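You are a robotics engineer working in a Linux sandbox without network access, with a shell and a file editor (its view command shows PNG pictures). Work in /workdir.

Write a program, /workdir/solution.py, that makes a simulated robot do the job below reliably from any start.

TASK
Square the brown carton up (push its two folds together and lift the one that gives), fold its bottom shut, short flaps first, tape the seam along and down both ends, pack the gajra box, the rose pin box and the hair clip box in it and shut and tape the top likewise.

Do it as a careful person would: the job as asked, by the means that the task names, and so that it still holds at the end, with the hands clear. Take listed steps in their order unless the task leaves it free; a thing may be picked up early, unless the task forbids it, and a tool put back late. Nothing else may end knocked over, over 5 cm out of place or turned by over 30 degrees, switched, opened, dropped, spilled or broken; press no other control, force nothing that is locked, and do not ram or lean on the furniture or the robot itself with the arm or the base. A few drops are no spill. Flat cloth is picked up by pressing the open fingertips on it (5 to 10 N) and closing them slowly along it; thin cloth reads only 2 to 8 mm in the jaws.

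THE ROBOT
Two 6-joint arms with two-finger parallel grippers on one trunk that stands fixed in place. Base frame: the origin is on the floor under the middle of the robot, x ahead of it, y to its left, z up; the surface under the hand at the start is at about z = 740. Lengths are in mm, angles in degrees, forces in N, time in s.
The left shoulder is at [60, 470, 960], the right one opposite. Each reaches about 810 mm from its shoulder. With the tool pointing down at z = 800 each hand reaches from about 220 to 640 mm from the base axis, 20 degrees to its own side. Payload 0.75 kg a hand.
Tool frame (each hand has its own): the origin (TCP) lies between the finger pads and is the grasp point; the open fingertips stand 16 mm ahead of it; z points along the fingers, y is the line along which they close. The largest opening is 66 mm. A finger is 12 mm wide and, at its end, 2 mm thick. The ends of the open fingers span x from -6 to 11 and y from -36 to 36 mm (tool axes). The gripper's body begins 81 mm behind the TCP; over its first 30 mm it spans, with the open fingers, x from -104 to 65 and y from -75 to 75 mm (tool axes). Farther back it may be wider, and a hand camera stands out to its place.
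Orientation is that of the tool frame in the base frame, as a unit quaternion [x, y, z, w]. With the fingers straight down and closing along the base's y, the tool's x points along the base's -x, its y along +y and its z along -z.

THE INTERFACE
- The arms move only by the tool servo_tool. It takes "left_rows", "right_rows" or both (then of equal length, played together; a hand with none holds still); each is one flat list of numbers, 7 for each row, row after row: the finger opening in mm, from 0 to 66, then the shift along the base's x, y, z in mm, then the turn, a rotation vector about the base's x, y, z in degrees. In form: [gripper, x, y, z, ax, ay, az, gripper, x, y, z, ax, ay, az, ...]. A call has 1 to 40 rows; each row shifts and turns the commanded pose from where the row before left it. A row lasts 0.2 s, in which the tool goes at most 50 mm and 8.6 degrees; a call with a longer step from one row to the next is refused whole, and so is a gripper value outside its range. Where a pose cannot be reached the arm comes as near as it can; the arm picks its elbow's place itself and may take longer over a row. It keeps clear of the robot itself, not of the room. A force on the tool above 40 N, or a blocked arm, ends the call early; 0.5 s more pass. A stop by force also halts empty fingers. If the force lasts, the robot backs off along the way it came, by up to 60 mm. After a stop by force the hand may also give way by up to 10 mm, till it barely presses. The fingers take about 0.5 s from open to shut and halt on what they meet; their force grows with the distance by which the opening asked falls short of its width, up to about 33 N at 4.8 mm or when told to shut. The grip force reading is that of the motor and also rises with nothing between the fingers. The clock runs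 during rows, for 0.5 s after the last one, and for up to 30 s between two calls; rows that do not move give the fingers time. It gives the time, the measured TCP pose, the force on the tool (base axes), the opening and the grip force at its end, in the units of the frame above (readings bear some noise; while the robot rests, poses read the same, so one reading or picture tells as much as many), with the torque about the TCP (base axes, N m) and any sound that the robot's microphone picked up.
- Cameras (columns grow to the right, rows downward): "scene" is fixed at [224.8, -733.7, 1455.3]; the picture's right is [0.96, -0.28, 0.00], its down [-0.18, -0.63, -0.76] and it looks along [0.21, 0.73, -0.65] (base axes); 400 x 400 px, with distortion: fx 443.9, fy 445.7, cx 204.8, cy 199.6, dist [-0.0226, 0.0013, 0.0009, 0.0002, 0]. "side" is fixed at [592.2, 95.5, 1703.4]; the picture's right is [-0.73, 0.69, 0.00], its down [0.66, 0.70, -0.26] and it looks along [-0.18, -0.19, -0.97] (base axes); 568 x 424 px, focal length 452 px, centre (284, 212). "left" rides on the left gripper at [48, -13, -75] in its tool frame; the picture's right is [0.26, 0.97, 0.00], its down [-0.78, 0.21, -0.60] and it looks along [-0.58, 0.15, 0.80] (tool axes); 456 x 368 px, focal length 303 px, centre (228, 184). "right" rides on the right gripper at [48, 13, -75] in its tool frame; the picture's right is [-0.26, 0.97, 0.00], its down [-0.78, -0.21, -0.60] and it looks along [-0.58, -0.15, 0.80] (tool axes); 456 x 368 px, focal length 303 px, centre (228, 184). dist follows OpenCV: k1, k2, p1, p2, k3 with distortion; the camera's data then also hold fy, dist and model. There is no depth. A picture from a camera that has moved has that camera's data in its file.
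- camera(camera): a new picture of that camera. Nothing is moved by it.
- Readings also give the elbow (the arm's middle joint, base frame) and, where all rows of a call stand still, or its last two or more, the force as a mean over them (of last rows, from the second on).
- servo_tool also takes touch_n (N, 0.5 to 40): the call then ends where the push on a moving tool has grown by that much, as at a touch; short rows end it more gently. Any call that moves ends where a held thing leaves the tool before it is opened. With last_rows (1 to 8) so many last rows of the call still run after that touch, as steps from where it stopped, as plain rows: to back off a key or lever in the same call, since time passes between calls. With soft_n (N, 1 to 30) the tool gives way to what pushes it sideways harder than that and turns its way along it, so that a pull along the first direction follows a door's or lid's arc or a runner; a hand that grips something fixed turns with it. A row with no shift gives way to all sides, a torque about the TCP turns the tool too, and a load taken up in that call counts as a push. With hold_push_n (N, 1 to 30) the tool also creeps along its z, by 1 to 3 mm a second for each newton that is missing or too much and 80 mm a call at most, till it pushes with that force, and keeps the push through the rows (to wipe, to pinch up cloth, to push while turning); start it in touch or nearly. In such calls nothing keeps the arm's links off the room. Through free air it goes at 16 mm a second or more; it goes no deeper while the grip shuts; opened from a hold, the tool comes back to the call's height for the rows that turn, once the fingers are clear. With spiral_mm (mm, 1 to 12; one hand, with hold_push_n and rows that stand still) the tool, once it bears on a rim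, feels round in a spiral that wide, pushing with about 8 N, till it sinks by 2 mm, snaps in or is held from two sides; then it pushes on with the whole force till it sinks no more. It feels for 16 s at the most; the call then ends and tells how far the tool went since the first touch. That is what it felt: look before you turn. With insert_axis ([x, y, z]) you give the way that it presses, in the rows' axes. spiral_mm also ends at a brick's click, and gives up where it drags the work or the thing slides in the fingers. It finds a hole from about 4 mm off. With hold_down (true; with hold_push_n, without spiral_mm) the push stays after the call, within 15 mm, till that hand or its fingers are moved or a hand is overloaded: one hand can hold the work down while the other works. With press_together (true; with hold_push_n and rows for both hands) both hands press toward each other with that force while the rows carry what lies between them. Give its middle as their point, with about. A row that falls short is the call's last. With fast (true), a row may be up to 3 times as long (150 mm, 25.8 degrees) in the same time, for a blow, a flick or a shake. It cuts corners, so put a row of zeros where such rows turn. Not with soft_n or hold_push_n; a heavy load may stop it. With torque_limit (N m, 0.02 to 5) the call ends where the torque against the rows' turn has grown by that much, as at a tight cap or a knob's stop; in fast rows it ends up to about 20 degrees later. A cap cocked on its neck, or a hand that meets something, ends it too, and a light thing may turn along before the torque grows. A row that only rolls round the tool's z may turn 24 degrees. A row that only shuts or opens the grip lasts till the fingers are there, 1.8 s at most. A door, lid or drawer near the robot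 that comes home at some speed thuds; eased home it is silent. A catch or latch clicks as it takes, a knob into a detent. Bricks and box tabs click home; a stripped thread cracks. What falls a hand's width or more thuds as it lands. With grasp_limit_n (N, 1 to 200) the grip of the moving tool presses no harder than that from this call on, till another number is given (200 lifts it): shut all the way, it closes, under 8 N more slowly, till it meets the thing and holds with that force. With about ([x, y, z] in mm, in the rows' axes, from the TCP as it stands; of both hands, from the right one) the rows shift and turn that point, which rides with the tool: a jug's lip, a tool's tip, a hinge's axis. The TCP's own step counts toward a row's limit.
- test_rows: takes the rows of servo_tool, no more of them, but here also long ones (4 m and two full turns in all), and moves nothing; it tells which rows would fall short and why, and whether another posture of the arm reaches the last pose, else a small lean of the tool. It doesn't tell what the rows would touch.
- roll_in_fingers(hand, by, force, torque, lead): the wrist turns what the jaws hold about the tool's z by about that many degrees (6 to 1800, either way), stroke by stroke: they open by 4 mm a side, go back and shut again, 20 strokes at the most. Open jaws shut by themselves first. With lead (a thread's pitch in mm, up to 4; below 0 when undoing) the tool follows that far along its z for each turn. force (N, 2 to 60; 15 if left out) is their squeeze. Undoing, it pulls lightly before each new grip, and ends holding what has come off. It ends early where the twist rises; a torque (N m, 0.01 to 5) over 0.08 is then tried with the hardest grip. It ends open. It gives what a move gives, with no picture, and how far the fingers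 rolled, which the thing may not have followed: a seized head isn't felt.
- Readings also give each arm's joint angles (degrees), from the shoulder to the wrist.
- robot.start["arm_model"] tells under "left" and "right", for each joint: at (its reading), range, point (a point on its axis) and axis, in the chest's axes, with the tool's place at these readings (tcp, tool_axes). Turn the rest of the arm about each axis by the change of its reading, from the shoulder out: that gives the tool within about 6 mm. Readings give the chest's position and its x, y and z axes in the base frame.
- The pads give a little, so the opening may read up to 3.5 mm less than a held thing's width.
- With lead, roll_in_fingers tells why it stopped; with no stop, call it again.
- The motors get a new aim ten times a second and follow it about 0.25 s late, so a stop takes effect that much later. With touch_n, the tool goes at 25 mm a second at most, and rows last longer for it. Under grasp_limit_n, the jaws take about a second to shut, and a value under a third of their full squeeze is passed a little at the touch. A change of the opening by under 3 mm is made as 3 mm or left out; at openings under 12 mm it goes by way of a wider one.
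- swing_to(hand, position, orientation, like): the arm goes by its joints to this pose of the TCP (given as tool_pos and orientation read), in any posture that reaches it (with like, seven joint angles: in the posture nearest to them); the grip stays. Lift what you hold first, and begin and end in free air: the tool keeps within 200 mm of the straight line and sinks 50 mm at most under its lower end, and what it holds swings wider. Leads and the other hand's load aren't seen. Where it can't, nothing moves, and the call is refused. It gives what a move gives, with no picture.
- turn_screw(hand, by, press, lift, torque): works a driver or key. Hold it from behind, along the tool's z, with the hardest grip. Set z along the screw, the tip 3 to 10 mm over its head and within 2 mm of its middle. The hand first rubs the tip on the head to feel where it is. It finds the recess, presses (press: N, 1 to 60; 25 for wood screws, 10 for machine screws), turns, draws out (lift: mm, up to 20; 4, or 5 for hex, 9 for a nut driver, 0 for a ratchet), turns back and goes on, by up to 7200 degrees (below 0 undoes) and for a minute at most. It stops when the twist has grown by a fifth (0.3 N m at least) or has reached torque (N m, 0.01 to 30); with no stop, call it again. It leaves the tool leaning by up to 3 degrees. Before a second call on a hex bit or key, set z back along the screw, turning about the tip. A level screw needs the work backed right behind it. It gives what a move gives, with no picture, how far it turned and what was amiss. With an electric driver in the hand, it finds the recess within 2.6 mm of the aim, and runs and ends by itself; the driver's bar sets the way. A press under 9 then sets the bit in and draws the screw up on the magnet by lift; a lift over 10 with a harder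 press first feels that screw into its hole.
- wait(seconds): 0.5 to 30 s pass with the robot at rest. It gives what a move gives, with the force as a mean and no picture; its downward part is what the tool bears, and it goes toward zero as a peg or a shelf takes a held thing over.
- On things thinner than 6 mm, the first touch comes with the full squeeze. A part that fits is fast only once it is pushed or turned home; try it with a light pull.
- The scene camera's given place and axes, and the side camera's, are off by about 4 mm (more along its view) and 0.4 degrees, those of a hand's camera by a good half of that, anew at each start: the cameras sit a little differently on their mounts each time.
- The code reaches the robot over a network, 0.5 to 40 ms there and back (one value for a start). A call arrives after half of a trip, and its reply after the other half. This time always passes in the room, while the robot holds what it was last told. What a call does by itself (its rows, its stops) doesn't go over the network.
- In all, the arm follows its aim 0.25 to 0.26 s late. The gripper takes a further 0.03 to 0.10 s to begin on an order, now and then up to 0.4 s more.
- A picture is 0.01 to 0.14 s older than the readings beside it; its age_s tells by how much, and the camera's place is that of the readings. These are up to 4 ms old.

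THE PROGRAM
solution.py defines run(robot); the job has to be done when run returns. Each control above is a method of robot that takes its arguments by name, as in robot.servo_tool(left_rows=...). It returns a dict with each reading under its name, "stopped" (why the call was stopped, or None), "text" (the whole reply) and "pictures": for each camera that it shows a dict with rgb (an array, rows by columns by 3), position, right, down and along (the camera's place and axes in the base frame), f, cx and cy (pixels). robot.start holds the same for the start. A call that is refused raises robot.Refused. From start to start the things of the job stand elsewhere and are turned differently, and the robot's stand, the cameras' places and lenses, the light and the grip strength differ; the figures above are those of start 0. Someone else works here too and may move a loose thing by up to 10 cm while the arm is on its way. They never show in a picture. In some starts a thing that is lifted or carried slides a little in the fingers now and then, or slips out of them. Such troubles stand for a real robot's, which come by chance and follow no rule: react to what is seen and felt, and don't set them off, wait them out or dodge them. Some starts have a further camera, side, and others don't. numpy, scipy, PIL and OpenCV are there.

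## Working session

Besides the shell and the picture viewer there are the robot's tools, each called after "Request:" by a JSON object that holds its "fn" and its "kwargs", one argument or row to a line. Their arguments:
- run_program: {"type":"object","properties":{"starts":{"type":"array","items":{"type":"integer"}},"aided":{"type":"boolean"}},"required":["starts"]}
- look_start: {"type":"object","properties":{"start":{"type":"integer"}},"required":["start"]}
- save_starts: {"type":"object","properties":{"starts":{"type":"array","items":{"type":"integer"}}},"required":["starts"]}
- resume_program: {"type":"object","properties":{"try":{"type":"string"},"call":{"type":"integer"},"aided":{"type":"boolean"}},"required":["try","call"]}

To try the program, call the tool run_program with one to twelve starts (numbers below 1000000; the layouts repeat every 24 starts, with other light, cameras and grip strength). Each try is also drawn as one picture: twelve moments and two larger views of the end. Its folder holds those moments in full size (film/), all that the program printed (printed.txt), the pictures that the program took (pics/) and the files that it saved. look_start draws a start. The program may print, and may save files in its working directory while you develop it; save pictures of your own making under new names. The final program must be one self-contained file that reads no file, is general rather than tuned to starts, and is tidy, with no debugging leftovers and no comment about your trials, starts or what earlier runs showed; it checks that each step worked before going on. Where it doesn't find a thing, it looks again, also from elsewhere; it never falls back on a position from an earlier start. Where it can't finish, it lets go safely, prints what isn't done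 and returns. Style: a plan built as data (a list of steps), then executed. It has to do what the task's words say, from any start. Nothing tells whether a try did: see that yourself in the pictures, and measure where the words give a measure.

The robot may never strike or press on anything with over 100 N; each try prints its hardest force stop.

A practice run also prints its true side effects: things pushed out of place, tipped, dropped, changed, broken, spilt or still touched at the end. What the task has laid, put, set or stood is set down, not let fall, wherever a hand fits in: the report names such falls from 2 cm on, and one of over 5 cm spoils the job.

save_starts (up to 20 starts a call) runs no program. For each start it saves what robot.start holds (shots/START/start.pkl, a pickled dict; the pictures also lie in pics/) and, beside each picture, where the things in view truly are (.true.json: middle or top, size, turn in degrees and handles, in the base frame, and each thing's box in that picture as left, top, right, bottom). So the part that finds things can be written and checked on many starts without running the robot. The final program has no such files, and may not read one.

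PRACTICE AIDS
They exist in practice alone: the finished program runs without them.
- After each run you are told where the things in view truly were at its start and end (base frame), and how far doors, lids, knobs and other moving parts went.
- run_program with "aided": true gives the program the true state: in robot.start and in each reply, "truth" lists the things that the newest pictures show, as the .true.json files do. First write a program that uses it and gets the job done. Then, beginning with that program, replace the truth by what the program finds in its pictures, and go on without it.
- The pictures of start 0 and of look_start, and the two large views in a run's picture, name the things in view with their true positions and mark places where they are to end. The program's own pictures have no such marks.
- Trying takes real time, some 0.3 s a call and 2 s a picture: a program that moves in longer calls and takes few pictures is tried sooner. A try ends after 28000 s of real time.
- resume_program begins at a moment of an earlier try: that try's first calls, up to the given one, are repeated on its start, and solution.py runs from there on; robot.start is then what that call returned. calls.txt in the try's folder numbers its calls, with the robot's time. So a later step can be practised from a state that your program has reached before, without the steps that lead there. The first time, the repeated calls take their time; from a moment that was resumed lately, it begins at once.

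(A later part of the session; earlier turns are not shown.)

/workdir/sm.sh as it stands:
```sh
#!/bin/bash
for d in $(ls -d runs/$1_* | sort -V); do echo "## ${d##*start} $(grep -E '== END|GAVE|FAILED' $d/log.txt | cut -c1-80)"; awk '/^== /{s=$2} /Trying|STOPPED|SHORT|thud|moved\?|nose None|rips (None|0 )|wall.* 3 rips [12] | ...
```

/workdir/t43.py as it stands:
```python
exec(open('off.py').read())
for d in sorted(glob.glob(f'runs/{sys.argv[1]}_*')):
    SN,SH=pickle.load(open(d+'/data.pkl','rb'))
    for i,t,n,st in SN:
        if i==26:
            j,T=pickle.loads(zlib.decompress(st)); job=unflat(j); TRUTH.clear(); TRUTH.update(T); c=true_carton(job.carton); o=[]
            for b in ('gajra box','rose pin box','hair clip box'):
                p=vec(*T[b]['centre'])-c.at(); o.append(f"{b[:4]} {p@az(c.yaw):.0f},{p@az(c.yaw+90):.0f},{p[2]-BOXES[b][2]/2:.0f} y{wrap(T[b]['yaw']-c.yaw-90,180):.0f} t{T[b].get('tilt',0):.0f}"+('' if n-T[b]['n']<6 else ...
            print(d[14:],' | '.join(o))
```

Request:
{"fn": "run_program", "kwargs": {
  "starts": [130,131,132,133,134,135,136,137,138,139,140,141],
  "aided": true
}}

```text
start 130: the program ran to its end; ended at 1711 s after 506 calls; force stops 0; side effects: none; picture: runs/135_start130/film.png
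truly, at the start (base frame, mm): brown carton middle [443.0, -66.0, 742.0], turned -90.0 degrees; gajra box middle [342.0, 102.0, 758.0], turned -2.0 degrees; brown carton inside top [403.0, -66.0, 813.0], turned -90.0 degrees; rose pin box middle [405.0, 202.0, 755.0], turned 43.0 degrees; hair clip box middle [633.0, 141.0, 757.0], turned 63.0 degrees; brown carton back bottom flap middle [362.0, -206.0, 751.0], turned to 0.0 degrees (shut 90.0, open 0.0); brown carton front bottom flap middle [362.0, -66.0, 742.0], turned to 0.0 degrees (shut 90.0, open 0.0); brown carton left bottom flap middle [366.0, -36.0, 748.0], turned to 0.0 degrees (shut 90.0, open 0.0); brown carton back wall middle [443.0, -206.0, 751.0], turned to 178.0 degrees (shut 90.0, open 0.0); brown carton left wall middle [443.0, -36.0, 748.0], turned to 2.0 degrees (shut 90.0, open 0.0); brown carton back top flap middle [524.0, -206.0, 751.0], turned to 0.0 degrees (shut 90.0, open 0.0); brown carton front top flap middle [524.0, -66.0, 742.0], turned to 0.0 degrees (shut 90.0, open 0.0); brown carton left top flap middle [520.0, -36.0, 748.0], turned to 0.0 degrees (shut 90.0, open 0.0); red tape gun middle [462.0, -437.0, 769.0], turned 2.0 degrees
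truly, at the end (base frame, mm): brown carton middle [304.0, -66.0, 856.0], turned -23.0 degrees; gajra box middle [299.0, 206.0, 758.0], turned 91.0 degrees; brown carton inside top [332.0, 0.0, 896.0], turned -23.0 degrees; rose pin box middle [396.0, 242.0, 755.0], turned 0.0 degrees; hair clip box middle [567.0, 178.0, 757.0], turned 63.0 degrees; silk kerchief middle [463.0, -641.0, 765.0], its own corners [[355.0, -660.0, 804.0], [375.0, -545.0, 740.0], [603.0, -679.0, 741.0], [513.0, -765.0, 776.0]], 27% lying open; brown carton back bottom flap middle [354.0, 38.0, 924.0], turned to 52.9 degrees (shut 90.0, open 0.0); brown carton back wall middle [365.0, 64.0, 856.0], turned to 92.0 degrees (shut 90.0, open 0.0); brown carton left bottom flap middle [273.0, 24.0, 899.0], turned to 88.4 degrees (shut 90.0, open 0.0); brown carton left wall middle [241.0, 39.0, 856.0], turned to 88.0 degrees (shut 90.0, open 0.0); brown carton back top flap middle [365.0, 63.0, 775.0], turned to 1.1 degrees (shut 90.0, open 0.0); brown carton left top flap middle [241.0, 39.0, 779.0], turned to 0.0 degrees (shut 90.0, open 0.0); brown carton front bottom flap middle [315.0, -40.0, 924.0], turned to 52.8 degrees (shut 90.0, open 0.0)
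truly, parts that move: brown carton back bottom flap turns from 90 (shut) to 0 (open) degrees: 0 at the start, -0.5 to 90.3 on the way, 52.9 at the end; brown carton front bottom flap turns from 90 (shut) to 0 (open) degrees: 0 at the start, 0 to 90.4 on the way, 52.8 at the end; brown carton left bottom flap turns from 90 (shut) to 0 (open) degrees: 0 at the start, -0.1 to 136.4 on the way, 88.4 at the end; brown carton back wall turns from 90 (shut) to 0 (open) degrees: 178 at the start, 45 to 178 on the way, 92 at the end; brown carton left wall turns from 90 (shut) to 0 (open) degrees: 2 at the start, 2 to 135 on the way, 88 at the end; brown carton back top flap turns from 90 (shut) to 0 (open) degrees: 0 at the start, -0.1 to 2.6 on the way, 1.1 at the end; brown carton front top flap turns from 90 (shut) to 0 (open) degrees: 0 at the start, -0.9 to 2.5 on the way, 0.9 at the end; brown carton left top flap turns from 90 (shut) to 0 (open) degrees: 0 at the start, 0 to 0 on the way, 0 at the end

start 131: the program ran to its end; ended at 145 s after 53 calls; force stops 0; side effects: none; picture: runs/135_start131/film.png
truly, at the start (base frame, mm): gajra box middle [345.0, 148.0, 758.0], turned -106.0 degrees; brown carton inside top [424.0, -106.0, 813.0], turned -111.0 degrees; rose pin box middle [517.0, 125.0, 755.0], turned -121.0 degrees; hair clip box middle [658.0, 160.0, 757.0], turned 8.0 degrees; brown carton back bottom flap middle [336.0, -222.0, 751.0], turned to 0.0 degrees (shut 90.0, open 0.0); brown carton back wall middle [412.0, -251.0, 751.0], turned to 178.0 degrees (shut 90.0, open 0.0); brown carton front bottom flap middle [385.0, -91.0, 742.0], turned to 0.0 degrees (shut 90.0, open 0.0); brown carton right bottom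 flap middle [329.0, -251.0, 744.0], turned to -0.0 degrees (shut 90.0, open 0.0); brown carton left bottom flap middle [399.0, -64.0, 748.0], turned to 0.0 degrees (shut 90.0, open 0.0); brown carton right wall middle [401.0, -279.0, 744.0], turned to 2.0 degrees (shut 90.0, open 0.0); brown carton left wall middle [472.0, -91.0, 748.0], turned to 2.0 degrees (shut 90.0, open 0.0); brown carton back top flap middle [488.0, -279.0, 751.0], turned to 0.0 degrees (shut 90.0, open 0.0); brown carton right top flap middle [474.0, -306.0, 744.0], turned to -0.0 degrees (shut 90.0, open 0.0); brown carton front top flap middle [537.0, -148.0, 742.0], turned to 0.0 degrees (shut 90.0, open 0.0); brown carton left top flap middle [544.0, -119.0, 748.0], turned to 0.0 degrees (shut 90.0, open 0.0); carton leaflet middle [729.0, -153.0, 873.0], turned -86.0 degrees
truly, at the end (base frame, mm): brown carton middle [461.0, -120.0, 742.0], turned -111.0 degrees; gajra box middle [345.0, 148.0, 758.0], turned -106.0 degrees; brown carton inside top [424.0, -106.0, 813.0], turned -111.0 degrees; rose pin box middle [517.0, 125.0, 755.0], turned -121.0 degrees; hair clip box middle [658.0, 160.0, 757.0], turned 8.0 degrees; brown carton right bottom flap middle [329.0, -251.0, 744.0], turned to -0.0 degrees (shut 90.0, open 0.0); brown carton right wall middle [401.0, -279.0, 744.0], turned to 2.0 degrees (shut 90.0, open 0.0); brown carton back bottom flap middle [336.0, -222.0, 751.0], turned to 0.0 degrees (shut 90.0, open 0.0); brown carton back wall middle [412.0, -251.0, 751.0], turned to 178.0 degrees (shut 90.0, open 0.0); brown carton right top flap middle [474.0, -306.0, 744.0], turned to -0.0 degrees (shut 90.0, open 0.0); brown carton back top flap middle [488.0, -279.0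, 751.0], turned to 0.0 degrees (shut 90.0, open 0.0); red tape gun middle [549.0, -493.0, 769.0], turned -4.0 degrees; brown carton front bottom flap middle [385.0, -91.0, 742.0], turned to 0.0 degrees (shut 90.0, open 0.0)
truly, parts that move: brown carton back bottom flap turns from 90 (shut) to 0 (open) degrees: 0 at the start, 0 to 0 on the way, 0 at the end; brown carton back wall turns from 90 (shut) to 0 (open) degrees: 178 at the start, 178 to 178 on the way, 178 at the end; brown carton front bottom flap turns from 90 (shut) to 0 (open) degrees: 0 at the start, 0 to 0 on the way, 0 at the end; brown carton right bottom flap turns from 90 (shut) to 0 (open) degrees: -0 at the start, -0 to -0 on the way, -0 at the end; brown carton left bottom flap turns from 90 (shut) to 0 (open) degrees: 0 at the start, 0 to 0 on the way, 0 at the end; brown carton right wall turns from 90 (shut) to 0 (open) degrees: 2 at the start, 2 to 2 on the way, 2 at the end; brown carton left wall turns from 90 (shut) to 0 (open) degrees: 2 at the start, 2 to 2 on the way, 2 at the end; brown carton back top flap turns from 90 (shut) to 0 (open) degrees: 0 at the start, 0 to 0 on the way, 0 at the end

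start 132: the program ran to its end; ended at 1444 s after 652 calls; force stops 0; side effects: none; picture: runs/135_start132/film.png
truly, at the start (base frame, mm): brown carton middle [443.0, -66.0, 742.0], turned -90.0 degrees; gajra box middle [363.0, 180.0, 758.0], turned 73.0 degrees; brown carton inside top [403.0, -66.0, 813.0], turned -90.0 degrees; rose pin box middle [469.0, 170.0, 755.0], turned 72.0 degrees; hair clip box middle [594.0, 182.0, 757.0], turned -57.0 degrees; brown carton back bottom flap middle [362.0, -206.0, 751.0], turned to 0.0 degrees (shut 90.0, open 0.0); brown carton back wall middle [443.0, -206.0, 751.0], turned to 178.0 degrees (shut 90.0, open 0.0); brown carton front bottom flap middle [362.0, -66.0, 742.0], turned to 0.0 degrees (shut 90.0, open 0.0); brown carton left bottom flap middle [366.0, -36.0, 748.0], turned to 0.0 degrees (shut 90.0, open 0.0); brown carton left wall middle [443.0, -36.0, 748.0], turned to 2.0 degrees (shut 90.0, open 0.0); brown carton back top flap middle [524.0, -206.0, 751.0], turned to 0.0 degrees (shut 90.0, open 0.0); brown carton front top flap middle [524.0, -66.0, 742.0], turned to 0.0 degrees (shut 90.0, open 0.0); brown carton left top flap middle [520.0, -36.0, 748.0], turned to 0.0 degrees (shut 90.0, open 0.0); red tape gun middle [462.0, -437.0, 769.0], turned 2.0 degrees; carton leaflet middle [742.0, -136.0, 873.0], turned -90.0 degrees
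truly, at the end (base frame, mm): brown carton middle [360.0, -82.0, 787.0], turned 161.0 degrees; red tape gun middle [469.0, -445.0, 769.0], turned -12.0 degrees; silk kerchief middle [463.0, -641.0, 765.0], its own corners [[355.0, -660.0, 804.0], [375.0, -545.0, 740.0], [603.0, -679.0, 741.0], [513.0, -765.0, 776.0]], 27% lying open
truly, parts that move: brown carton back bottom flap turns from 90 (shut) to 0 (open) degrees: 0 at the start, -0.2 to 90.4 on the way, 90 at the end; brown carton back wall turns from 90 (shut) to 0 (open) degrees: 178 at the start, 45 to 178 on the way, 91.7 at the end; brown carton front bottom flap turns from 90 (shut) to 0 (open) degrees: 0 at the start, -0.3 to 90.4 on the way, 90 at the end; brown carton left bottom flap turns from 90 (shut) to 0 (open) degrees: 0 at the start, 0 to 137.3 on the way, 89.7 at the end; brown carton left wall turns from 90 (shut) to 0 (open) degrees: 2 at the start, 2 to 135 on the way, 88.3 at the end; brown carton back top flap turns from 90 (shut) to 0 (open) degrees: 0 at the start, -118.2 to 90.3 on the way, 90.3 at the end; brown carton front top flap turns from 90 (shut) to 0 (open) degrees: 0 at the start, -0.9 to 90.4 on the way, 90.3 at the end; brown carton left top flap turns from 90 (shut) to 0 (open) degrees: 0 at the start, 0 to 129.2 on the way, 90 at the end

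start 133: the program ran to its end; ended at 1796 s after 830 calls; force stops 0; side effects: none; picture: runs/135_start133/film.png
truly, at the start (base frame, mm): brown carton middle [473.0, -22.0, 742.0], turned -97.0 degrees; gajra box middle [318.0, 163.0, 758.0], turned -110.0 degrees; brown carton inside top [434.0, -18.0, 813.0], turned -97.0 degrees; rose pin box middle [441.0, 185.0, 755.0], turned 96.0 degrees; hair clip box middle [594.0, 190.0, 757.0], turned 50.0 degrees; brown carton front bottom flap middle [392.0, -13.0, 742.0], turned to 0.0 degrees (shut 90.0, open 0.0); brown carton back bottom flap middle [376.0, -152.0, 751.0], turned to 0.0 degrees (shut 90.0, open 0.0); brown carton left bottom flap middle [400.0, 17.0, 748.0], turned to 0.0 degrees (shut 90.0, open 0.0); brown carton back wall middle [457.0, -161.0, 751.0], turned to 178.0 degrees (shut 90.0, open 0.0); brown carton left wall middle [477.0, 8.0, 748.0], turned to 2.0 degrees (shut 90.0, open 0.0); brown carton left top flap middle [554.0, -2.0, 748.0], turned to 0.0 degrees (shut 90.0, open 0.0); brown carton front top flap middle [554.0, -32.0, 742.0], turned to 0.0 degrees (shut 90.0, open 0.0); brown carton back top flap middle [538.0, -171.0, 751.0], turned to 0.0 degrees (shut 90.0, open 0.0); red tape gun middle [456.0, -414.0, 769.0], turned -8.0 degrees
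truly, at the end (base frame, mm): brown carton middle [356.0, -88.0, 787.0], turned 160.0 degrees; silk kerchief middle [463.0, -641.0, 765.0], its own corners [[355.0, -660.0, 804.0], [375.0, -545.0, 740.0], [603.0, -679.0, 741.0], [513.0, -765.0, 776.0]], 27% lying open; red tape gun middle [475.0, -423.0, 769.0], turned -8.0 degrees
truly, parts that move: brown carton front bottom flap turns from 90 (shut) to 0 (open) degrees: 0 at the start, -1.1 to 90.4 on the way, 90 at the end; brown carton back bottom flap turns from 90 (shut) to 0 (open) degrees: 0 at the start, -2.8 to 90.4 on the way, 90 at the end; brown carton left bottom flap turns from 90 (shut) to 0 (open) degrees: 0 at the start, 0 to 136.7 on the way, 89.7 at the end; brown carton back wall turns from 90 (shut) to 0 (open) degrees: 178 at the start, 45 to 178 on the way, 90.5 at the end; brown carton left wall turns from 90 (shut) to 0 (open) degrees: 2 at the start, 2 to 135 on the way, 89.5 at the end; brown carton left top flap turns from 90 (shut) to 0 (open) degrees: 0 at the start, 0 to 129.3 on the way, 90 at the end; brown carton front top flap turns from 90 (shut) to 0 (open) degrees: 0 at the start, -2.6 to 90.4 on the way, 90.1 at the end; brown carton back top flap turns from 90 (shut) to 0 (open) degrees: 0 at the start, -117 to 90.3 on the way, 90.3 at the end

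start 134: the program ran to its end; ended at 562 s after 208 calls; force stops 3, the hardest at 52 N; side effects: carton back bottom is still touched; carton front bottom is still touched; tape gun is still touched; picture: runs/135_start134/film.png
truly, at the start (base frame, mm): brown carton middle [397.0, -129.0, 742.0], turned -90.0 degrees; gajra box middle [297.0, 59.0, 758.0], turned 108.0 degrees; brown carton inside top [358.0, -129.0, 813.0], turned -90.0 degrees; rose pin box middle [520.0, 185.0, 755.0], turned 10.0 degrees; hair clip box middle [429.0, 52.0, 757.0], turned -49.0 degrees; brown carton back bottom flap middle [315.0, -269.0, 751.0], turned to 0.0 degrees (shut 90.0, open 0.0); brown carton left bottom flap middle [320.0, -99.0, 748.0], turned to 0.0 degrees (shut 90.0, open 0.0); brown carton front bottom flap middle [316.0, -129.0, 742.0], turned to 0.0 degrees (shut 90.0, open 0.0); brown carton back wall middle [396.0, -269.0, 751.0], turned to 178.0 degrees (shut 90.0, open 0.0); brown carton left wall middle [397.0, -99.0, 748.0], turned to 2.0 degrees (shut 90.0, open 0.0); brown carton left top flap middle [475.0, -100.0, 748.0], turned to 0.0 degrees (shut 90.0, open 0.0); brown carton back top flap middle [478.0, -270.0, 751.0], turned to 0.0 degrees (shut 90.0, open 0.0); brown carton front top flap middle [478.0, -130.0, 742.0], turned to 0.0 degrees (shut 90.0, open 0.0); carton leaflet middle [630.0, -96.0, 873.0], turned -85.0 degrees; red tape gun middle [416.0, -469.0, 769.0], turned 14.0 degrees
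truly, at the end (base frame, mm): brown carton middle [329.0, -87.0, 856.0], turned -20.0 degrees; gajra box middle [303.0, 189.0, 758.0], turned -179.0 degrees; brown carton inside top [353.0, -19.0, 896.0], turned -20.0 degrees; rose pin box middle [520.0, 185.0, 755.0], turned 10.0 degrees; hair clip box middle [472.0, 99.0, 757.0], turned 90.0 degrees; brown carton left bottom flap middle [292.0, 3.0, 899.0], turned to 89.4 degrees (shut 90.0, open 0.0); brown carton left wall middle [258.0, 15.0, 856.0], turned to 89.5 degrees (shut 90.0, open 0.0); red tape gun middle [445.0, -470.0, 769.0], turned 14.0 degrees; brown carton back bottom flap middle [367.0, 15.0, 904.0], turned to 86.9 degrees (shut 90.0, open 0.0); brown carton front bottom flap middle [341.0, -53.0, 904.0], turned to 86.3 degrees (shut 90.0, open 0.0); brown carton back wall middle [379.0, 48.0, 856.0], turned to 90.5 degrees (shut 90.0, open 0.0); brown carton left top flap middle [258.0, 15.0, 779.0], turned to 0.0 degrees (shut 90.0, open 0.0); brown carton right bottom flap middle [416.0, -41.0, 899.0], turned to 89.5 degrees (shut 90.0, open 0.0); silk kerchief middle [413.0, -691.0, 765.0], its own corners [[305.0, -710.0, 804.0], [325.0, -595.0, 740.0], [553.0, -729.0, 741.0], [463.0, -815.0, 776.0]], 27% lying open; brown carton back top flap middle [378.0, 47.0, 775.0], turned to 2.7 degrees (shut 90.0, open 0.0); brown carton front top flap middle [329.0, -87.0, 775.0], turned to 0.4 degrees (shut 90.0, open 0.0)
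truly, parts that move: brown carton back bottom flap turns from 90 (shut) to 0 (open) degrees: 0 at the start, -0.3 to 90.3 on the way, 86.9 at the end; brown carton left bottom flap turns from 90 (shut) to 0 (open) degrees: 0 at the start, 0 to 135.5 on the way, 89.4 at the end; brown carton front bottom flap turns from 90 (shut) to 0 (open) degrees: 0 at the start, -2.8 to 90.3 on the way, 86.3 at the end; brown carton back wall turns from 90 (shut) to 0 (open) degrees: 178 at the start, 45 to 178 on the way, 90.5 at the end; brown carton left wall turns from 90 (shut) to 0 (open) degrees: 2 at the start, 2 to 135 on the way, 89.5 at the end; brown carton left top flap turns from 90 (shut) to 0 (open) degrees: 0 at the start, 0 to 0 on the way, 0 at the end; brown carton back top flap turns from 90 (shut) to 0 (open) degrees: 0 at the start, 0 to 4.1 on the way, 2.7 at the end; brown carton front top flap turns from 90 (shut) to 0 (open) degrees: 0 at the start, -0.7 to 2.5 on the way, 0.4 at the end

start 135: the program ran to its end; ended at 149 s after 53 calls; force stops 0; side effects: none; picture: runs/135_start135/film.png
truly, at the start (base frame, mm): brown carton middle [416.0, -94.0, 742.0], turned -71.0 degrees; gajra box middle [318.0, 163.0, 758.0], turned -73.0 degrees; brown carton inside top [379.0, -106.0, 813.0], turned -71.0 degrees; rose pin box middle [450.0, 147.0, 755.0], turned 49.0 degrees; hair clip box middle [685.0, 143.0, 757.0], turned 45.0 degrees; brown carton left bottom flap middle [333.0, -90.0, 748.0], turned to 0.0 degrees (shut 90.0, open 0.0); brown carton front bottom flap middle [339.0, -119.0, 742.0], turned to 0.0 degrees (shut 90.0, open 0.0); brown carton left wall middle [407.0, -65.0, 748.0], turned to 2.0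 degrees (shut 90.0, open 0.0); brown carton back bottom flap middle [384.0, -252.0, 751.0], turned to 0.0 degrees (shut 90.0, open 0.0); brown carton back wall middle [461.0, -226.0, 751.0], turned to 178.0 degrees (shut 90.0, open 0.0); brown carton left top flap middle [480.0, -40.0, 748.0], turned to 0.0 degrees (shut 90.0, open 0.0); brown carton front top flap middle [493.0, -68.0, 742.0], turned to 0.0 degrees (shut 90.0, open 0.0); brown carton back top flap middle [538.0, -200.0, 751.0], turned to 0.0 degrees (shut 90.0, open 0.0); red tape gun middle [440.0, -410.0, 769.0], turned 3.0 degrees; carton leaflet middle [727.0, -184.0, 873.0], turned -88.0 degrees
truly, at the end (base frame, mm): brown carton middle [416.0, -94.0, 742.0], turned -71.0 degrees; gajra box middle [318.0, 163.0, 758.0], turned -73.0 degrees; brown carton inside top [379.0, -106.0, 813.0], turned -71.0 degrees; rose pin box middle [450.0, 147.0, 755.0], turned 49.0 degrees; hair clip box middle [685.0, 143.0, 757.0], turned 45.0 degrees; silk kerchief middle [463.0, -641.0, 765.0], its own corners [[355.0, -660.0, 804.0], [375.0, -545.0, 740.0], [603.0, -679.0, 741.0], [513.0, -765.0, 776.0]], 27% lying open; red tape gun middle [440.0, -410.0, 769.0], turned 3.0 degrees
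truly, parts that move: brown carton left bottom flap turns from 90 (shut) to 0 (open) degrees: 0 at the start, 0 to 0 on the way, 0 at the end; brown carton front bottom flap turns from 90 (shut) to 0 (open) degrees: 0 at the start, 0 to 0 on the way, 0 at the end; brown carton left wall turns from 90 (shut) to 0 (open) degrees: 2 at the start, 2 to 2 on the way, 2 at the end; brown carton back bottom flap turns from 90 (shut) to 0 (open) degrees: 0 at the start, 0 to 0 on the way, 0 at the end; brown carton back wall turns from 90 (shut) to 0 (open) degrees: 178 at the start, 178 to 178 on the way, 178 at the end; brown carton left top flap turns from 90 (shut) to 0 (open) degrees: 0 at the start, 0 to 0 on the way, 0 at the end; brown carton front top flap turns from 90 (shut) to 0 (open) degrees: 0 at the start, 0 to 0 on the way, 0 at the end; brown carton back top flap turns from 90 (shut) to 0 (open) degrees: 0 at the start, 0 to 0 on the way, 0 at the end

start 136: the program ran to its end; ended at 2215 s after 889 calls; force stops 0; side effects: none; picture: runs/135_start136/film.png
truly, at the start (base frame, mm): brown carton middle [371.0, -51.0, 742.0], turned -93.0 degrees; gajra box middle [387.0, 113.0, 758.0], turned -167.0 degrees; brown carton inside top [332.0, -49.0, 813.0], turned -93.0 degrees; rose pin box middle [387.0, 213.0, 755.0], turned -17.0 degrees; hair clip box middle [512.0, 115.0, 757.0], turned 71.0 degrees; brown carton back bottom flap middle [284.0, -187.0, 751.0], turned to 0.0 degrees (shut 90.0, open 0.0); brown carton back wall middle [365.0, -191.0, 751.0], turned to 178.0 degrees (shut 90.0, open 0.0); brown carton front bottom flap middle [290.0, -47.0, 742.0], turned to 0.0 degrees (shut 90.0, open 0.0); brown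 carton left bottom flap middle [295.0, -17.0, 748.0], turned to 0.0 degrees (shut 90.0, open 0.0); brown carton right bottom flap middle [286.0, -217.0, 744.0], turned to -0.0 degrees (shut 90.0, open 0.0); brown carton left wall middle [373.0, -21.0, 748.0], turned to 2.0 degrees (shut 90.0, open 0.0); brown carton right wall middle [363.0, -221.0, 744.0], turned to 2.0 degrees (shut 90.0, open 0.0); brown carton back top flap middle [446.0, -195.0, 751.0], turned to 0.0 degrees (shut 90.0, open 0.0); brown carton front top flap middle [452.0, -55.0, 742.0], turned to 0.0 degrees (shut 90.0, open 0.0); brown carton left top flap middle [450.0, -25.0, 748.0], turned to 0.0 degrees (shut 90.0, open 0.0); brown carton right top flap middle [441.0, -225.0, 744.0], turned to -0.0 degrees (shut 90.0, open 0.0)
truly, at the end (base frame, mm): brown carton middle [352.0, -85.0, 787.0], turned 160.0 degrees; gajra box middle [431.0, -43.0, 765.0], turned 69.0 degrees; brown carton inside top [376.0, -17.0, 748.0], turned 160.0 degrees; rose pin box middle [312.0, 3.0, 762.0], turned 73.0 degrees; hair clip box middle [372.0, -11.0, 761.0], turned -110.0 degrees; silk kerchief middle [413.0, -641.0, 765.0], its own corners [[305.0, -660.0, 804.0], [325.0, -545.0, 740.0], [553.0, -679.0, 741.0], [463.0, -765.0, 776.0]], 27% lying open; red tape gun middle [430.0, -403.0, 769.0], turned 20.0 degrees; brown carton back top flap middle [388.0, 17.0, 833.0], turned to 90.3 degrees (shut 90.0, open 0.0); brown carton right top flap middle [314.0, 6.0, 829.0], turned to 90.0 degrees (shut 90.0, open 0.0); brown carton back wall middle [400.0, 51.0, 787.0], turned to 90.6 degrees (shut 90.0, open 0.0)
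truly, parts that move: brown carton back bottom flap turns from 90 (shut) to 0 (open) degrees: 0 at the start, -0.8 to 90.4 on the way, 90 at the end; brown carton back wall turns from 90 (shut) to 0 (open) degrees: 178 at the start, 45 to 178 on the way, 90.6 at the end; brown carton front bottom flap turns from 90 (shut) to 0 (open) degrees: 0 at the start, -0.5 to 90.4 on the way, 90 at the end; brown carton left bottom flap turns from 90 (shut) to 0 (open) degrees: 0 at the start, -0.3 to 135.1 on the way, 89.7 at the end; brown carton right bottom flap turns from 90 (shut) to 0 (open) degrees: -0 at the start, -0 to 135.2 on the way, 89.7 at the end; brown carton left wall turns from 90 (shut) to 0 (open) degrees: 2 at the start, 2 to 135 on the way, 89.4 at the end; brown carton right wall turns from 90 (shut) to 0 (open) degrees: 2 at the start, 2 to 135 on the way, 89.4 at the end; brown carton back top flap turns from 90 (shut) to 0 (open) degrees: 0 at the start, -115.8 to 90.4 on the way, 90.3 at the end

start 137: the program ran to its end; ended at 1508 s after 660 calls; force stops 0; side effects: none; picture: runs/135_start137/film.png
truly, at the start (base frame, mm): brown carton middle [424.0, -126.0, 742.0], turned -61.0 degrees; gajra box middle [380.0, 127.0, 758.0], turned 101.0 degrees; brown carton inside top [389.0, -146.0, 813.0], turned -61.0 degrees; rose pin box middle [528.0, 97.0, 755.0], turned -76.0 degrees; hair clip box middle [674.0, 127.0, 757.0], turned -154.0 degrees; brown carton left bottom flap middle [342.0, -138.0, 748.0], turned to 0.0 degrees (shut 90.0, open 0.0); brown carton front bottom flap middle [353.0, -166.0, 742.0], turned to 0.0 degrees (shut 90.0, open 0.0); brown carton left wall middle [409.0, -100.0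, 748.0], turned to 2.0 degrees (shut 90.0, open 0.0); brown carton back bottom flap middle [421.0, -288.0, 751.0], turned to 0.0 degrees (shut 90.0, open 0.0); brown carton back wall middle [492.0, -249.0, 751.0], turned to 178.0 degrees (shut 90.0, open 0.0); brown carton left top flap middle [477.0, -62.0, 748.0], turned to 0.0 degrees (shut 90.0, open 0.0); brown carton front top flap middle [495.0, -87.0, 742.0], turned to 0.0 degrees (shut 90.0, open 0.0); brown carton back top flap middle [563.0, -209.0, 751.0], turned to 0.0 degrees (shut 90.0, open 0.0)
truly, at the end (base frame, mm): brown carton middle [394.0, -91.0, 787.0], turned 156.0 degrees; silk kerchief middle [513.0, -691.0, 765.0], its own corners [[405.0, -710.0, 804.0], [425.0, -595.0, 740.0], [653.0, -729.0, 741.0], [563.0, -815.0, 776.0]], 27% lying open; red tape gun middle [491.0, -488.0, 769.0], turned 6.0 degrees
truly, parts that move: brown carton left bottom flap turns from 90 (shut) to 0 (open) degrees: 0 at the start, -0.1 to 134.7 on the way, 89.7 at the end; brown carton front bottom flap turns from 90 (shut) to 0 (open) degrees: 0 at the start, -0.6 to 90.4 on the way, 90 at the end; brown carton left wall turns from 90 (shut) to 0 (open) degrees: 2 at the start, 2 to 135 on the way, 89.4 at the end; brown carton back bottom flap turns from 90 (shut) to 0 (open) degrees: 0 at the start, -1.8 to 90.4 on the way, 90 at the end; brown carton back wall turns from 90 (shut) to 0 (open) degrees: 178 at the start, 45 to 178 on the way, 90.6 at the end; brown carton left top flap turns from 90 (shut) to 0 (open) degrees: 0 at the start, 0 to 127.1 on the way, 90 at the end; brown carton front top flap turns from 90 (shut) to 0 (open) degrees: 0 at the start, -0.2 to 90.3 on the way, 90.2 at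 the end; brown carton back top flap turns from 90 (shut) to 0 (open) degrees: 0 at the start, -114.2 to 90.3 on the way, 90.3 at the end

start 138: the program ran to its end; ended at 145 s after 53 calls; force stops 0; side effects: none; picture: runs/135_start138/film.png
truly, at the start (base frame, mm): gajra box middle [373.0, 154.0, 758.0], turned -72.0 degrees; brown carton inside top [418.0, -46.0, 813.0], turned -114.0 degrees; rose pin box middle [463.0, 137.0, 755.0], turned -87.0 degrees; hair clip box middle [629.0, 153.0, 757.0], turned -4.0 degrees; brown carton back wall middle [398.0, -190.0, 751.0], turned to 178.0 degrees (shut 90.0, open 0.0); brown carton back bottom flap middle [323.0, -158.0, 751.0], turned to 0.0 degrees (shut 90.0, open 0.0); brown carton right wall middle [385.0, -218.0, 744.0], turned to 2.0 degrees (shut 90.0, open 0.0); brown carton right bottom flap middle [315.0, -187.0, 744.0], turned to -0.0 degrees (shut 90.0, open 0.0); brown carton back top flap middle [472.0, -223.0, 751.0], turned to 0.0 degrees (shut 90.0, open 0.0); brown carton right top flap middle [456.0, -249.0, 744.0], turned to -0.0 degrees (shut 90.0, open 0.0); brown carton front bottom flap middle [379.0, -30.0, 742.0], turned to 0.0 degrees (shut 90.0, open 0.0); brown carton left wall middle [466.0, -35.0, 748.0], turned to 2.0 degrees (shut 90.0, open 0.0); brown carton left bottom flap middle [395.0, -4.0, 748.0], turned to 0.0 degrees (shut 90.0, open 0.0); brown carton front top flap middle [528.0, -95.0, 742.0], turned to 0.0 degrees (shut 90.0, open 0.0); brown carton left top flap middle [537.0, -66.0, 748.0], turned to 0.0 degrees (shut 90.0, open 0.0); carton leaflet middle [710.0, -114.0, 873.0], turned -87.0 degrees
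truly, at the end (base frame, mm): brown carton middle [454.0, -62.0, 742.0], turned -114.0 degrees; gajra box middle [373.0, 154.0, 758.0], turned -72.0 degrees; brown carton inside top [418.0, -46.0, 813.0], turned -114.0 degrees; rose pin box middle [463.0, 137.0, 755.0], turned -87.0 degrees; hair clip box middle [629.0, 153.0, 757.0], turned -4.0 degrees; brown carton right wall middle [385.0, -218.0, 744.0], turned to 2.0 degrees (shut 90.0, open 0.0); brown carton right bottom flap middle [315.0, -187.0, 744.0], turned to -0.0 degrees (shut 90.0, open 0.0); brown carton right top flap middle [456.0, -249.0, 744.0], turned to -0.0 degrees (shut 90.0, open 0.0); brown carton back wall middle [398.0, -190.0, 751.0], turned to 178.0 degrees (shut 90.0, open 0.0); brown carton back bottom flap middle [323.0, -158.0, 751.0], turned to 0.0 degrees (shut 90.0, open 0.0); brown carton back top flap middle [472.0, -223.0, 751.0], turned to 0.0 degrees (shut 90.0, open 0.0); red tape gun middle [524.0, -487.0, 769.0], turned -4.0 degrees
truly, parts that move: brown carton back wall turns from 90 (shut) to 0 (open) degrees: 178 at the start, 178 to 178 on the way, 178 at the end; brown carton back bottom flap turns from 90 (shut) to 0 (open) degrees: 0 at the start, 0 to 0 on the way, 0 at the end; brown carton right wall turns from 90 (shut) to 0 (open) degrees: 2 at the start, 2 to 2 on the way, 2 at the end; brown carton right bottom flap turns from 90 (shut) to 0 (open) degrees: -0 at the start, -0 to -0 on the way, -0 at the end; brown carton back top flap turns from 90 (shut) to 0 (open) degrees: 0 at the start, 0 to 0 on the way, 0 at the end; brown carton right top flap turns from 90 (shut) to 0 (open) degrees: -0 at the start, -0 to -0 on the way, -0 at the end; brown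 carton front bottom flap turns from 90 (shut) to 0 (open) degrees: 0 at the start, 0 to 0 on the way, 0 at the end; brown carton left wall turns from 90 (shut) to 0 (open) degrees: 2 at the start, 2 to 2 on the way, 2 at the end

start 139: the program ran to its end; ended at 1650 s after 745 calls; force stops 0; side effects: none; picture: runs/135_start139/film.png
truly, at the start (base frame, mm): brown carton middle [354.0, -72.0, 742.0], turned -73.0 degrees; gajra box middle [352.0, 137.0, 758.0], turned 131.0 degrees; brown carton inside top [316.0, -83.0, 813.0], turned -73.0 degrees; rose pin box middle [525.0, 14.0, 755.0], turned 72.0 degrees; hair clip box middle [478.0, 164.0, 757.0], turned -63.0 degrees; brown carton left wall middle [346.0, -43.0, 748.0], turned to 2.0 degrees (shut 90.0, open 0.0); brown carton left top flap middle [420.0, -20.0, 748.0], turned to 0.0 degrees (shut 90.0, open 0.0); brown carton back bottom flap middle [317.0, -229.0, 751.0], turned to 0.0 degrees (shut 90.0, open 0.0); brown carton back wall middle [395.0, -206.0, 751.0], turned to 178.0 degrees (shut 90.0, open 0.0); brown carton front bottom flap middle [277.0, -95.0, 742.0], turned to 0.0 degrees (shut 90.0, open 0.0); brown carton left bottom flap middle [272.0, -65.0, 748.0], turned to 0.0 degrees (shut 90.0, open 0.0); brown carton front top flap middle [432.0, -48.0, 742.0], turned to 0.0 degrees (shut 90.0, open 0.0); brown carton back top flap middle [473.0, -182.0, 751.0], turned to 0.0 degrees (shut 90.0, open 0.0); carton leaflet middle [684.0, -123.0, 873.0], turned -90.0 degrees
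truly, at the end (base frame, mm): brown carton middle [352.0, -88.0, 787.0], turned 162.0 degrees; silk kerchief middle [463.0, -641.0, 765.0], its own corners [[355.0, -660.0, 804.0], [375.0, -545.0, 740.0], [603.0, -679.0, 741.0], [513.0, -765.0, 776.0]], 27% lying open; red tape gun middle [548.0, -442.0, 769.0], turned -10.0 degrees; brown carton back top flap middle [386.0, 15.0, 833.0], turned to 90.3 degrees (shut 90.0, open 0.0); brown carton back wall middle [397.0, 48.0, 787.0], turned to 90.2 degrees (shut 90.0, open 0.0)
truly, parts that move: brown carton left wall turns from 90 (shut) to 0 (open) degrees: 2 at the start, 2 to 135 on the way, 89.8 at the end; brown carton left top flap turns from 90 (shut) to 0 (open) degrees: 0 at the start, 0 to 128.6 on the way, 90 at the end; brown carton back bottom flap turns from 90 (shut) to 0 (open) degrees: 0 at the start, -1.7 to 90.4 on the way, 90 at the end; brown carton back wall turns from 90 (shut) to 0 (open) degrees: 178 at the start, 45 to 178 on the way, 90.2 at the end; brown carton front bottom flap turns from 90 (shut) to 0 (open) degrees: 0 at the start, -0.1 to 90.4 on the way, 90 at the end; brown carton left bottom flap turns from 90 (shut) to 0 (open) degrees: 0 at the start, 0 to 135.5 on the way, 89.7 at the end; brown carton front top flap turns from 90 (shut) to 0 (open) degrees: 0 at the start, -4.4 to 90.3 on the way, 90.2 at the end; brown carton back top flap turns from 90 (shut) to 0 (open) degrees: 0 at the start, -116.2 to 90.3 on the way, 90.3 at the end

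start 140: the program ran to its end; ended at 1611 s after 722 calls; force stops 0; side effects: none; picture: runs/135_start140/film.png
truly, at the start (base frame, mm): gajra box middle [375.0, 122.0, 758.0], turned -160.0 degrees; brown carton inside top [402.0, -78.0, 813.0], turned -100.0 degrees; rose pin box middle [509.0, 154.0, 755.0], turned 79.0 degrees; hair clip box middle [652.0, 188.0, 757.0], turned 35.0 degrees; brown carton left bottom flap middle [370.0, -42.0, 748.0], turned to 0.0 degrees (shut 90.0, open 0.0); brown carton front bottom flap middle [361.0, -71.0, 742.0], turned to 0.0 degrees (shut 90.0, open 0.0); brown carton left wall middle [446.0, -56.0, 748.0], turned to 2.0 degrees (shut 90.0, open 0.0); brown carton back bottom flap middle [335.0, -208.0, 751.0], turned to 0.0 degrees (shut 90.0, open 0.0); brown carton right bottom flap middle [334.0, -238.0, 744.0], turned to -0.0 degrees (shut 90.0, open 0.0); brown carton back wall middle [415.0, -223.0, 751.0], turned to 178.0 degrees (shut 90.0, open 0.0); brown carton right wall middle [410.0, -253.0, 744.0], turned to 2.0 degrees (shut 90.0, open 0.0); brown carton left top flap middle [523.0, -70.0, 748.0], turned to 0.0 degrees (shut 90.0, open 0.0); brown carton back top flap middle [495.0, -238.0, 751.0], turned to 0.0 degrees (shut 90.0, open 0.0); brown carton front top flap middle [521.0, -100.0, 742.0], turned to 0.0 degrees (shut 90.0, open 0.0); red tape gun middle [441.0, -415.0, 769.0], turned 10.0 degrees
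truly, at the end (base frame, mm): brown carton middle [348.0, -83.0, 787.0], turned 162.0 degrees; silk kerchief middle [463.0, -641.0, 765.0], its own corners [[355.0, -660.0, 804.0], [375.0, -545.0, 740.0], [603.0, -679.0, 741.0], [513.0, -765.0, 776.0]], 27% lying open; red tape gun middle [448.0, -407.0, 769.0], turned 16.0 degrees; brown carton back top flap middle [381.0, 20.0, 833.0], turned to 90.3 degrees (shut 90.0, open 0.0); brown carton back wall middle [392.0, 54.0, 787.0], turned to 90.6 degrees (shut 90.0, open 0.0); brown carton right top flap middle [308.0, 7.0, 829.0], turned to 90.0 degrees (shut 90.0, open 0.0)
truly, parts that move: brown carton left bottom flap turns from 90 (shut) to 0 (open) degrees: 0 at the start, -0.3 to 136.5 on the way, 89.7 at the end; brown carton front bottom flap turns from 90 (shut) to 0 (open) degrees: 0 at the start, -0.3 to 90.3 on the way, 90 at the end; brown carton left wall turns from 90 (shut) to 0 (open) degrees: 2 at the start, 2 to 135 on the way, 89.4 at the end; brown carton back bottom flap turns from 90 (shut) to 0 (open) degrees: 0 at the start, 0 to 90.4 on the way, 90 at the end; brown carton right bottom flap turns from 90 (shut) to 0 (open) degrees: -0 at the start, -0 to 134.9 on the way, 89.7 at the end; brown carton back wall turns from 90 (shut) to 0 (open) degrees: 178 at the start, 45 to 178 on the way, 90.6 at the end; brown carton right wall turns from 90 (shut) to 0 (open) degrees: 2 at the start, 2 to 135 on the way, 89.4 at the end; brown carton left top flap turns from 90 (shut) to 0 (open) degrees: 0 at the start, 0 to 129.2 on the way, 90 at the end

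start 141: the program ran to its end; ended at 1672 s after 758 calls; force stops 0; side effects: none; picture: runs/135_start141/film.png
truly, at the start (base frame, mm): brown carton middle [434.0, -39.0, 742.0], turned -90.0 degrees; gajra box middle [314.0, 191.0, 758.0], turned 104.0 degrees; brown carton inside top [394.0, -38.0, 813.0], turned -90.0 degrees; rose pin box middle [456.0, 182.0, 755.0], turned -82.0 degrees; hair clip box middle [554.0, 157.0, 757.0], turned -74.0 degrees; brown carton left bottom flap middle [357.0, -8.0, 748.0], turned to 0.0 degrees (shut 90.0, open 0.0); brown carton front bottom flap middle [353.0, -38.0, 742.0], turned to 0.0 degrees (shut 90.0, open 0.0); brown carton back bottom flap middle [352.0, -178.0, 751.0], turned to 0.0 degrees (shut 90.0, open 0.0); brown carton left wall middle [434.0, -8.0, 748.0], turned to 2.0 degrees (shut 90.0, open 0.0); brown carton back wall middle [433.0, -178.0, 751.0], turned to 178.0 degrees (shut 90.0, open 0.0); brown carton right wall middle [433.0, -209.0, 744.0], turned to 2.0 degrees (shut 90.0, open 0.0); brown carton left top flap middle [511.0, -9.0, 748.0], turned to 0.0 degrees (shut 90.0, open 0.0); brown carton front top flap middle [515.0, -39.0, 742.0], turned to 0.0 degrees (shut 90.0, open 0.0); brown carton back top flap middle [514.0, -179.0, 751.0], turned to 0.0 degrees (shut 90.0, open 0.0); carton leaflet middle [711.0, -65.0, 873.0], turned -90.0 degrees
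truly, at the end (base frame, mm): brown carton middle [359.0, -98.0, 787.0], turned 161.0 degrees; silk kerchief middle [463.0, -641.0, 765.0], its own corners [[355.0, -660.0, 804.0], [375.0, -545.0, 740.0], [603.0, -679.0, 741.0], [513.0, -765.0, 776.0]], 27% lying open; red tape gun middle [529.0, -443.0, 769.0], turned -10.0 degrees
truly, parts that move: brown carton left bottom flap turns from 90 (shut) to 0 (open) degrees: 0 at the start, 0 to 134.1 on the way, 89.7 at the end; brown carton front bottom flap turns from 90 (shut) to 0 (open) degrees: 0 at the start, -0.3 to 90.4 on the way, 90 at the end; brown carton back bottom flap turns from 90 (shut) to 0 (open) degrees: 0 at the start, -0.9 to 90.4 on the way, 90 at the end; brown carton left wall turns from 90 (shut) to 0 (open) degrees: 2 at the start, 2 to 135 on the way, 89.6 at the end; brown carton back wall turns from 90 (shut) to 0 (open) degrees: 178 at the start, 45 to 178 on the way, 90.4 at the end; brown carton right wall turns from 90 (shut) to 0 (open) degrees: 2 at the start, 2 to 135 on the way, 89.6 at the end; brown carton left top flap turns from 90 (shut) to 0 (open) degrees: 0 at the start, 0 to 129.2 on the way, 90 at the end; brown carton front top flap turns from 90 (shut) to 0 (open) degrees: 0 at the start, -0.9 to 90.4 on the way, 90.2 at the end
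```

```bash
cd /workdir; ./sm.sh 135 9 2>&1 | cut -c1-170; python3 t43.py 135
```

```text
## 130 !! FAILED Cap('the right hand cannot get at the fallen gun') ['run:2443', 'execu
13: STOPPED stopped in row 27 (right hand): the held thing left the tool
13: Trying to shut and tape the bottom: stopped in row 27 (right hand): the held thing left the tool.
8: STOPPED stopped in row 1 (right hand): the held thing left the tool
8: Trying to shut and tape the bottom: the right hand cannot get at the fallen gun.
8: STOPPED stopped in row 1 (right hand): the held thing left the tool
8: Trying to shut and tape the bottom: the right hand cannot get at the fallen gun.
## 131 !! FAILED Cap('the tape gun is not to be seen') ['run:2443', 'execute:2252', 'f:
: Trying NOSIDE
0: Trying to find the things: the tape gun is not to be seen.
0: Trying to find the things: the tape gun is not to be seen.
## 132 == END [1444|652] T 383,-13,163 sh92 f90,90,90,90
32: roll_wall -1 -9 3 rips 2 RRS g22
32: roll_wall -1 -4 3 rips None R g22
32: roll_top -66 -88 -8 rips 0 g22
## 133 == END [1796|830] T 381,-20,161 sh90 f90,90,90,90
14: roll_wall 1 -9 3 rips 2 RR g23
14: roll_wall 1 -4 3 rips None g22
14: roll_wall 1 -12 3 rips 2 RR g22
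14: roll_wall 1 -7 3 rips 2 RR g22
14: Trying to shut and tape the bottom: the tape does not stick to the wall.
32: roll_wall 1 -9 3 rips 2 RRS g25
32: roll_top 66 88 34 rips 0 g22
32: roll_top 66 88 8 rips 0 g22
32: roll_top 66 88 46 rips 0 g22
## 134 !! FAILED Cap('stopped in row 8 (right hand): the force on the tool passed its l
: Trying NOSIDE
13: STOPPED stopped in row 8 (right hand): the force on the tool passed its limit at 50 N 
13: Trying to shut and tape the bottom: stopped in row 8 (right hand): the force on the tool passed its limit at 50 N 
13: STOPPED stopped in row 8 (right hand): the force on the tool passed its limit at 52 N 
13: Trying to shut and tape the bottom: stopped in row 8 (right hand): the force on the tool passed its limit at 52 N 
13: STOPPED stopped in row 8 (right hand): the force on the tool passed its limit at 49 N 
## 135 !! FAILED Cap('the tape gun is not to be seen') ['run:2443', 'execute:2252', 'f:
: Trying NOSIDE
0: Trying to find the things: the tape gun is not to be seen.
0: Trying to find the things: the tape gun is not to be seen.
## 136 == END [2215|889] T 376,-17,161 sh91 f90,90,90,90
: Trying NOSIDE
5: Trying to square the carton up: the carton did not open.
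6: moved? Carton share 0.87 area 46597 d 44
6: Trying to square the carton up: something has been moved.
13: moved? Gun share 0.50 area 0 d 0
14: roll_wall -1 -9 3 rips 2 RRS g19
14: roll_top -66 -88 -8 rips 0 g19
14: roll_top -66 -88 6 rips 0 g19
14: roll_top -66 -88 -20 rips 0 g19
## 137 == END [1508|660] T 424,-24,157 sh91 f90,90,90,90
31: HEARD thud
31: STOPPED stopped in row 4 (right hand): the held thing left the tool
31: Trying to shut and tape the top: stopped in row 4 (right hand): the held thing left the tool.
## 138 !! FAILED Cap('the tape gun is not to be seen') ['run:2443', 'execute:2252', 'f:
: Trying NOSIDE
0: Trying to find the things: the tape gun is not to be seen.
0: Trying to find the things: the tape gun is not to be seen.
## 139 == END [1650|745] T 374,-20,162 sh90 f90,90,90,90
14: roll_wall 1 -9 3 rips 2 RR g22
14: roll_top 66 88 -8 rips 0 g21
14: roll_top 66 88 6 rips 0 g21
14: roll_wall 1 -4 3 rips 1 R g21
14: Trying to shut and tape the bottom: the gun has slipped or caught on the carton.
21: STOPPED stopped in row 6 (right hand): the held thing left the tool
21: Trying to pack the gajra box: stopped in row 6 (right hand): the held thing left the tool.
## 140 == END [1611|722] T 370,-14,162 sh91 f90,90,90,90
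32: roll_wall 1 -9 3 rips 2 RR g22
32: roll_wall 1 -4 3 rips None RRS g22
32: roll_top 66 88 36 rips 0 g22
32: roll_top 66 88 10 rips 0 S g22
32: roll_top 66 88 49 rips 0 g22
32: roll_top 66 88 -3 rips 0 g22
32: Trying to shut and tape the top: the tape does not stick to the seam.
## 141 == END [1672|758] T 384,-29,162 sh90 f90,90,90,90
31: STOPPED stopped (right hand): the held thing left the tool
31: Trying to shut and tape the top: stopped (right hand): the held thing left the tool.
31: STOPPED stopped in row 14 (right hand): the held thing left the tool
31: Trying to shut and tape the top: stopped in row 14 (right hand): the held thing left the tool.
32: roll_wall 1 -9 3 rips 2 RRSRR g23
32: roll_wall 1 -4 3 rips 0 g25
132 gajr -62,0,7 y-0 t0 | rose 70,-4,7 y1 t0 | hair 4,-13,4 y1 t0
133 gajr -55,6,7 y-6 t0 | rose 72,-3,7 y0 t0 | hair 8,-9,4 y-1 t0
136 gajr -58,7,7 y-2 t0 | rose 67,3,7 y2 t0 | hair 7,-4,4 y-1 t0
136 gajr -59,8,7 y-2 t0 | rose 68,4,7 y2 t0 | hair 7,-3,4 y-1 t0
137 gajr -60,2,7 y-4 t0 | rose 68,-3,7 y-0 t0 | hair 8,-12,4 y-0 t0
137 gajr -58,2,7 y-5 t0 old30 | rose 5,204,7 y3 t0 old85 | hair 8,-11,4 y-0 t0
139 gajr -58,5,7 y-3 t0 | rose 68,-4,7 y-1 t0 | hair 6,-7,4 y-1 t0
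140 gajr -62,9,7 y-3 t0 | rose 64,0,7 y1 t0 | hair 4,-12,4 y-0 t0
140 gajr -65,8,7 y-3 t0 old143 | rose 58,4,7 y-1 t0 old165 | hair 3,-12,4 y-0 t0
141 gajr -66,6,7 y-1 t0 | rose 67,2,7 y1 t0 | hair 2,-5,4 y-1 t0
141 gajr -65,8,7 y-1 t0 | rose 70,3,7 y-1 t0 old47 | hair 3,-2,4 y-1 t0
141 gajr -60,6,7 y-1 t0 old19 | rose 75,-1,7 y-1 t0 old92 | hair 5,-2,4 y-1 t0
```

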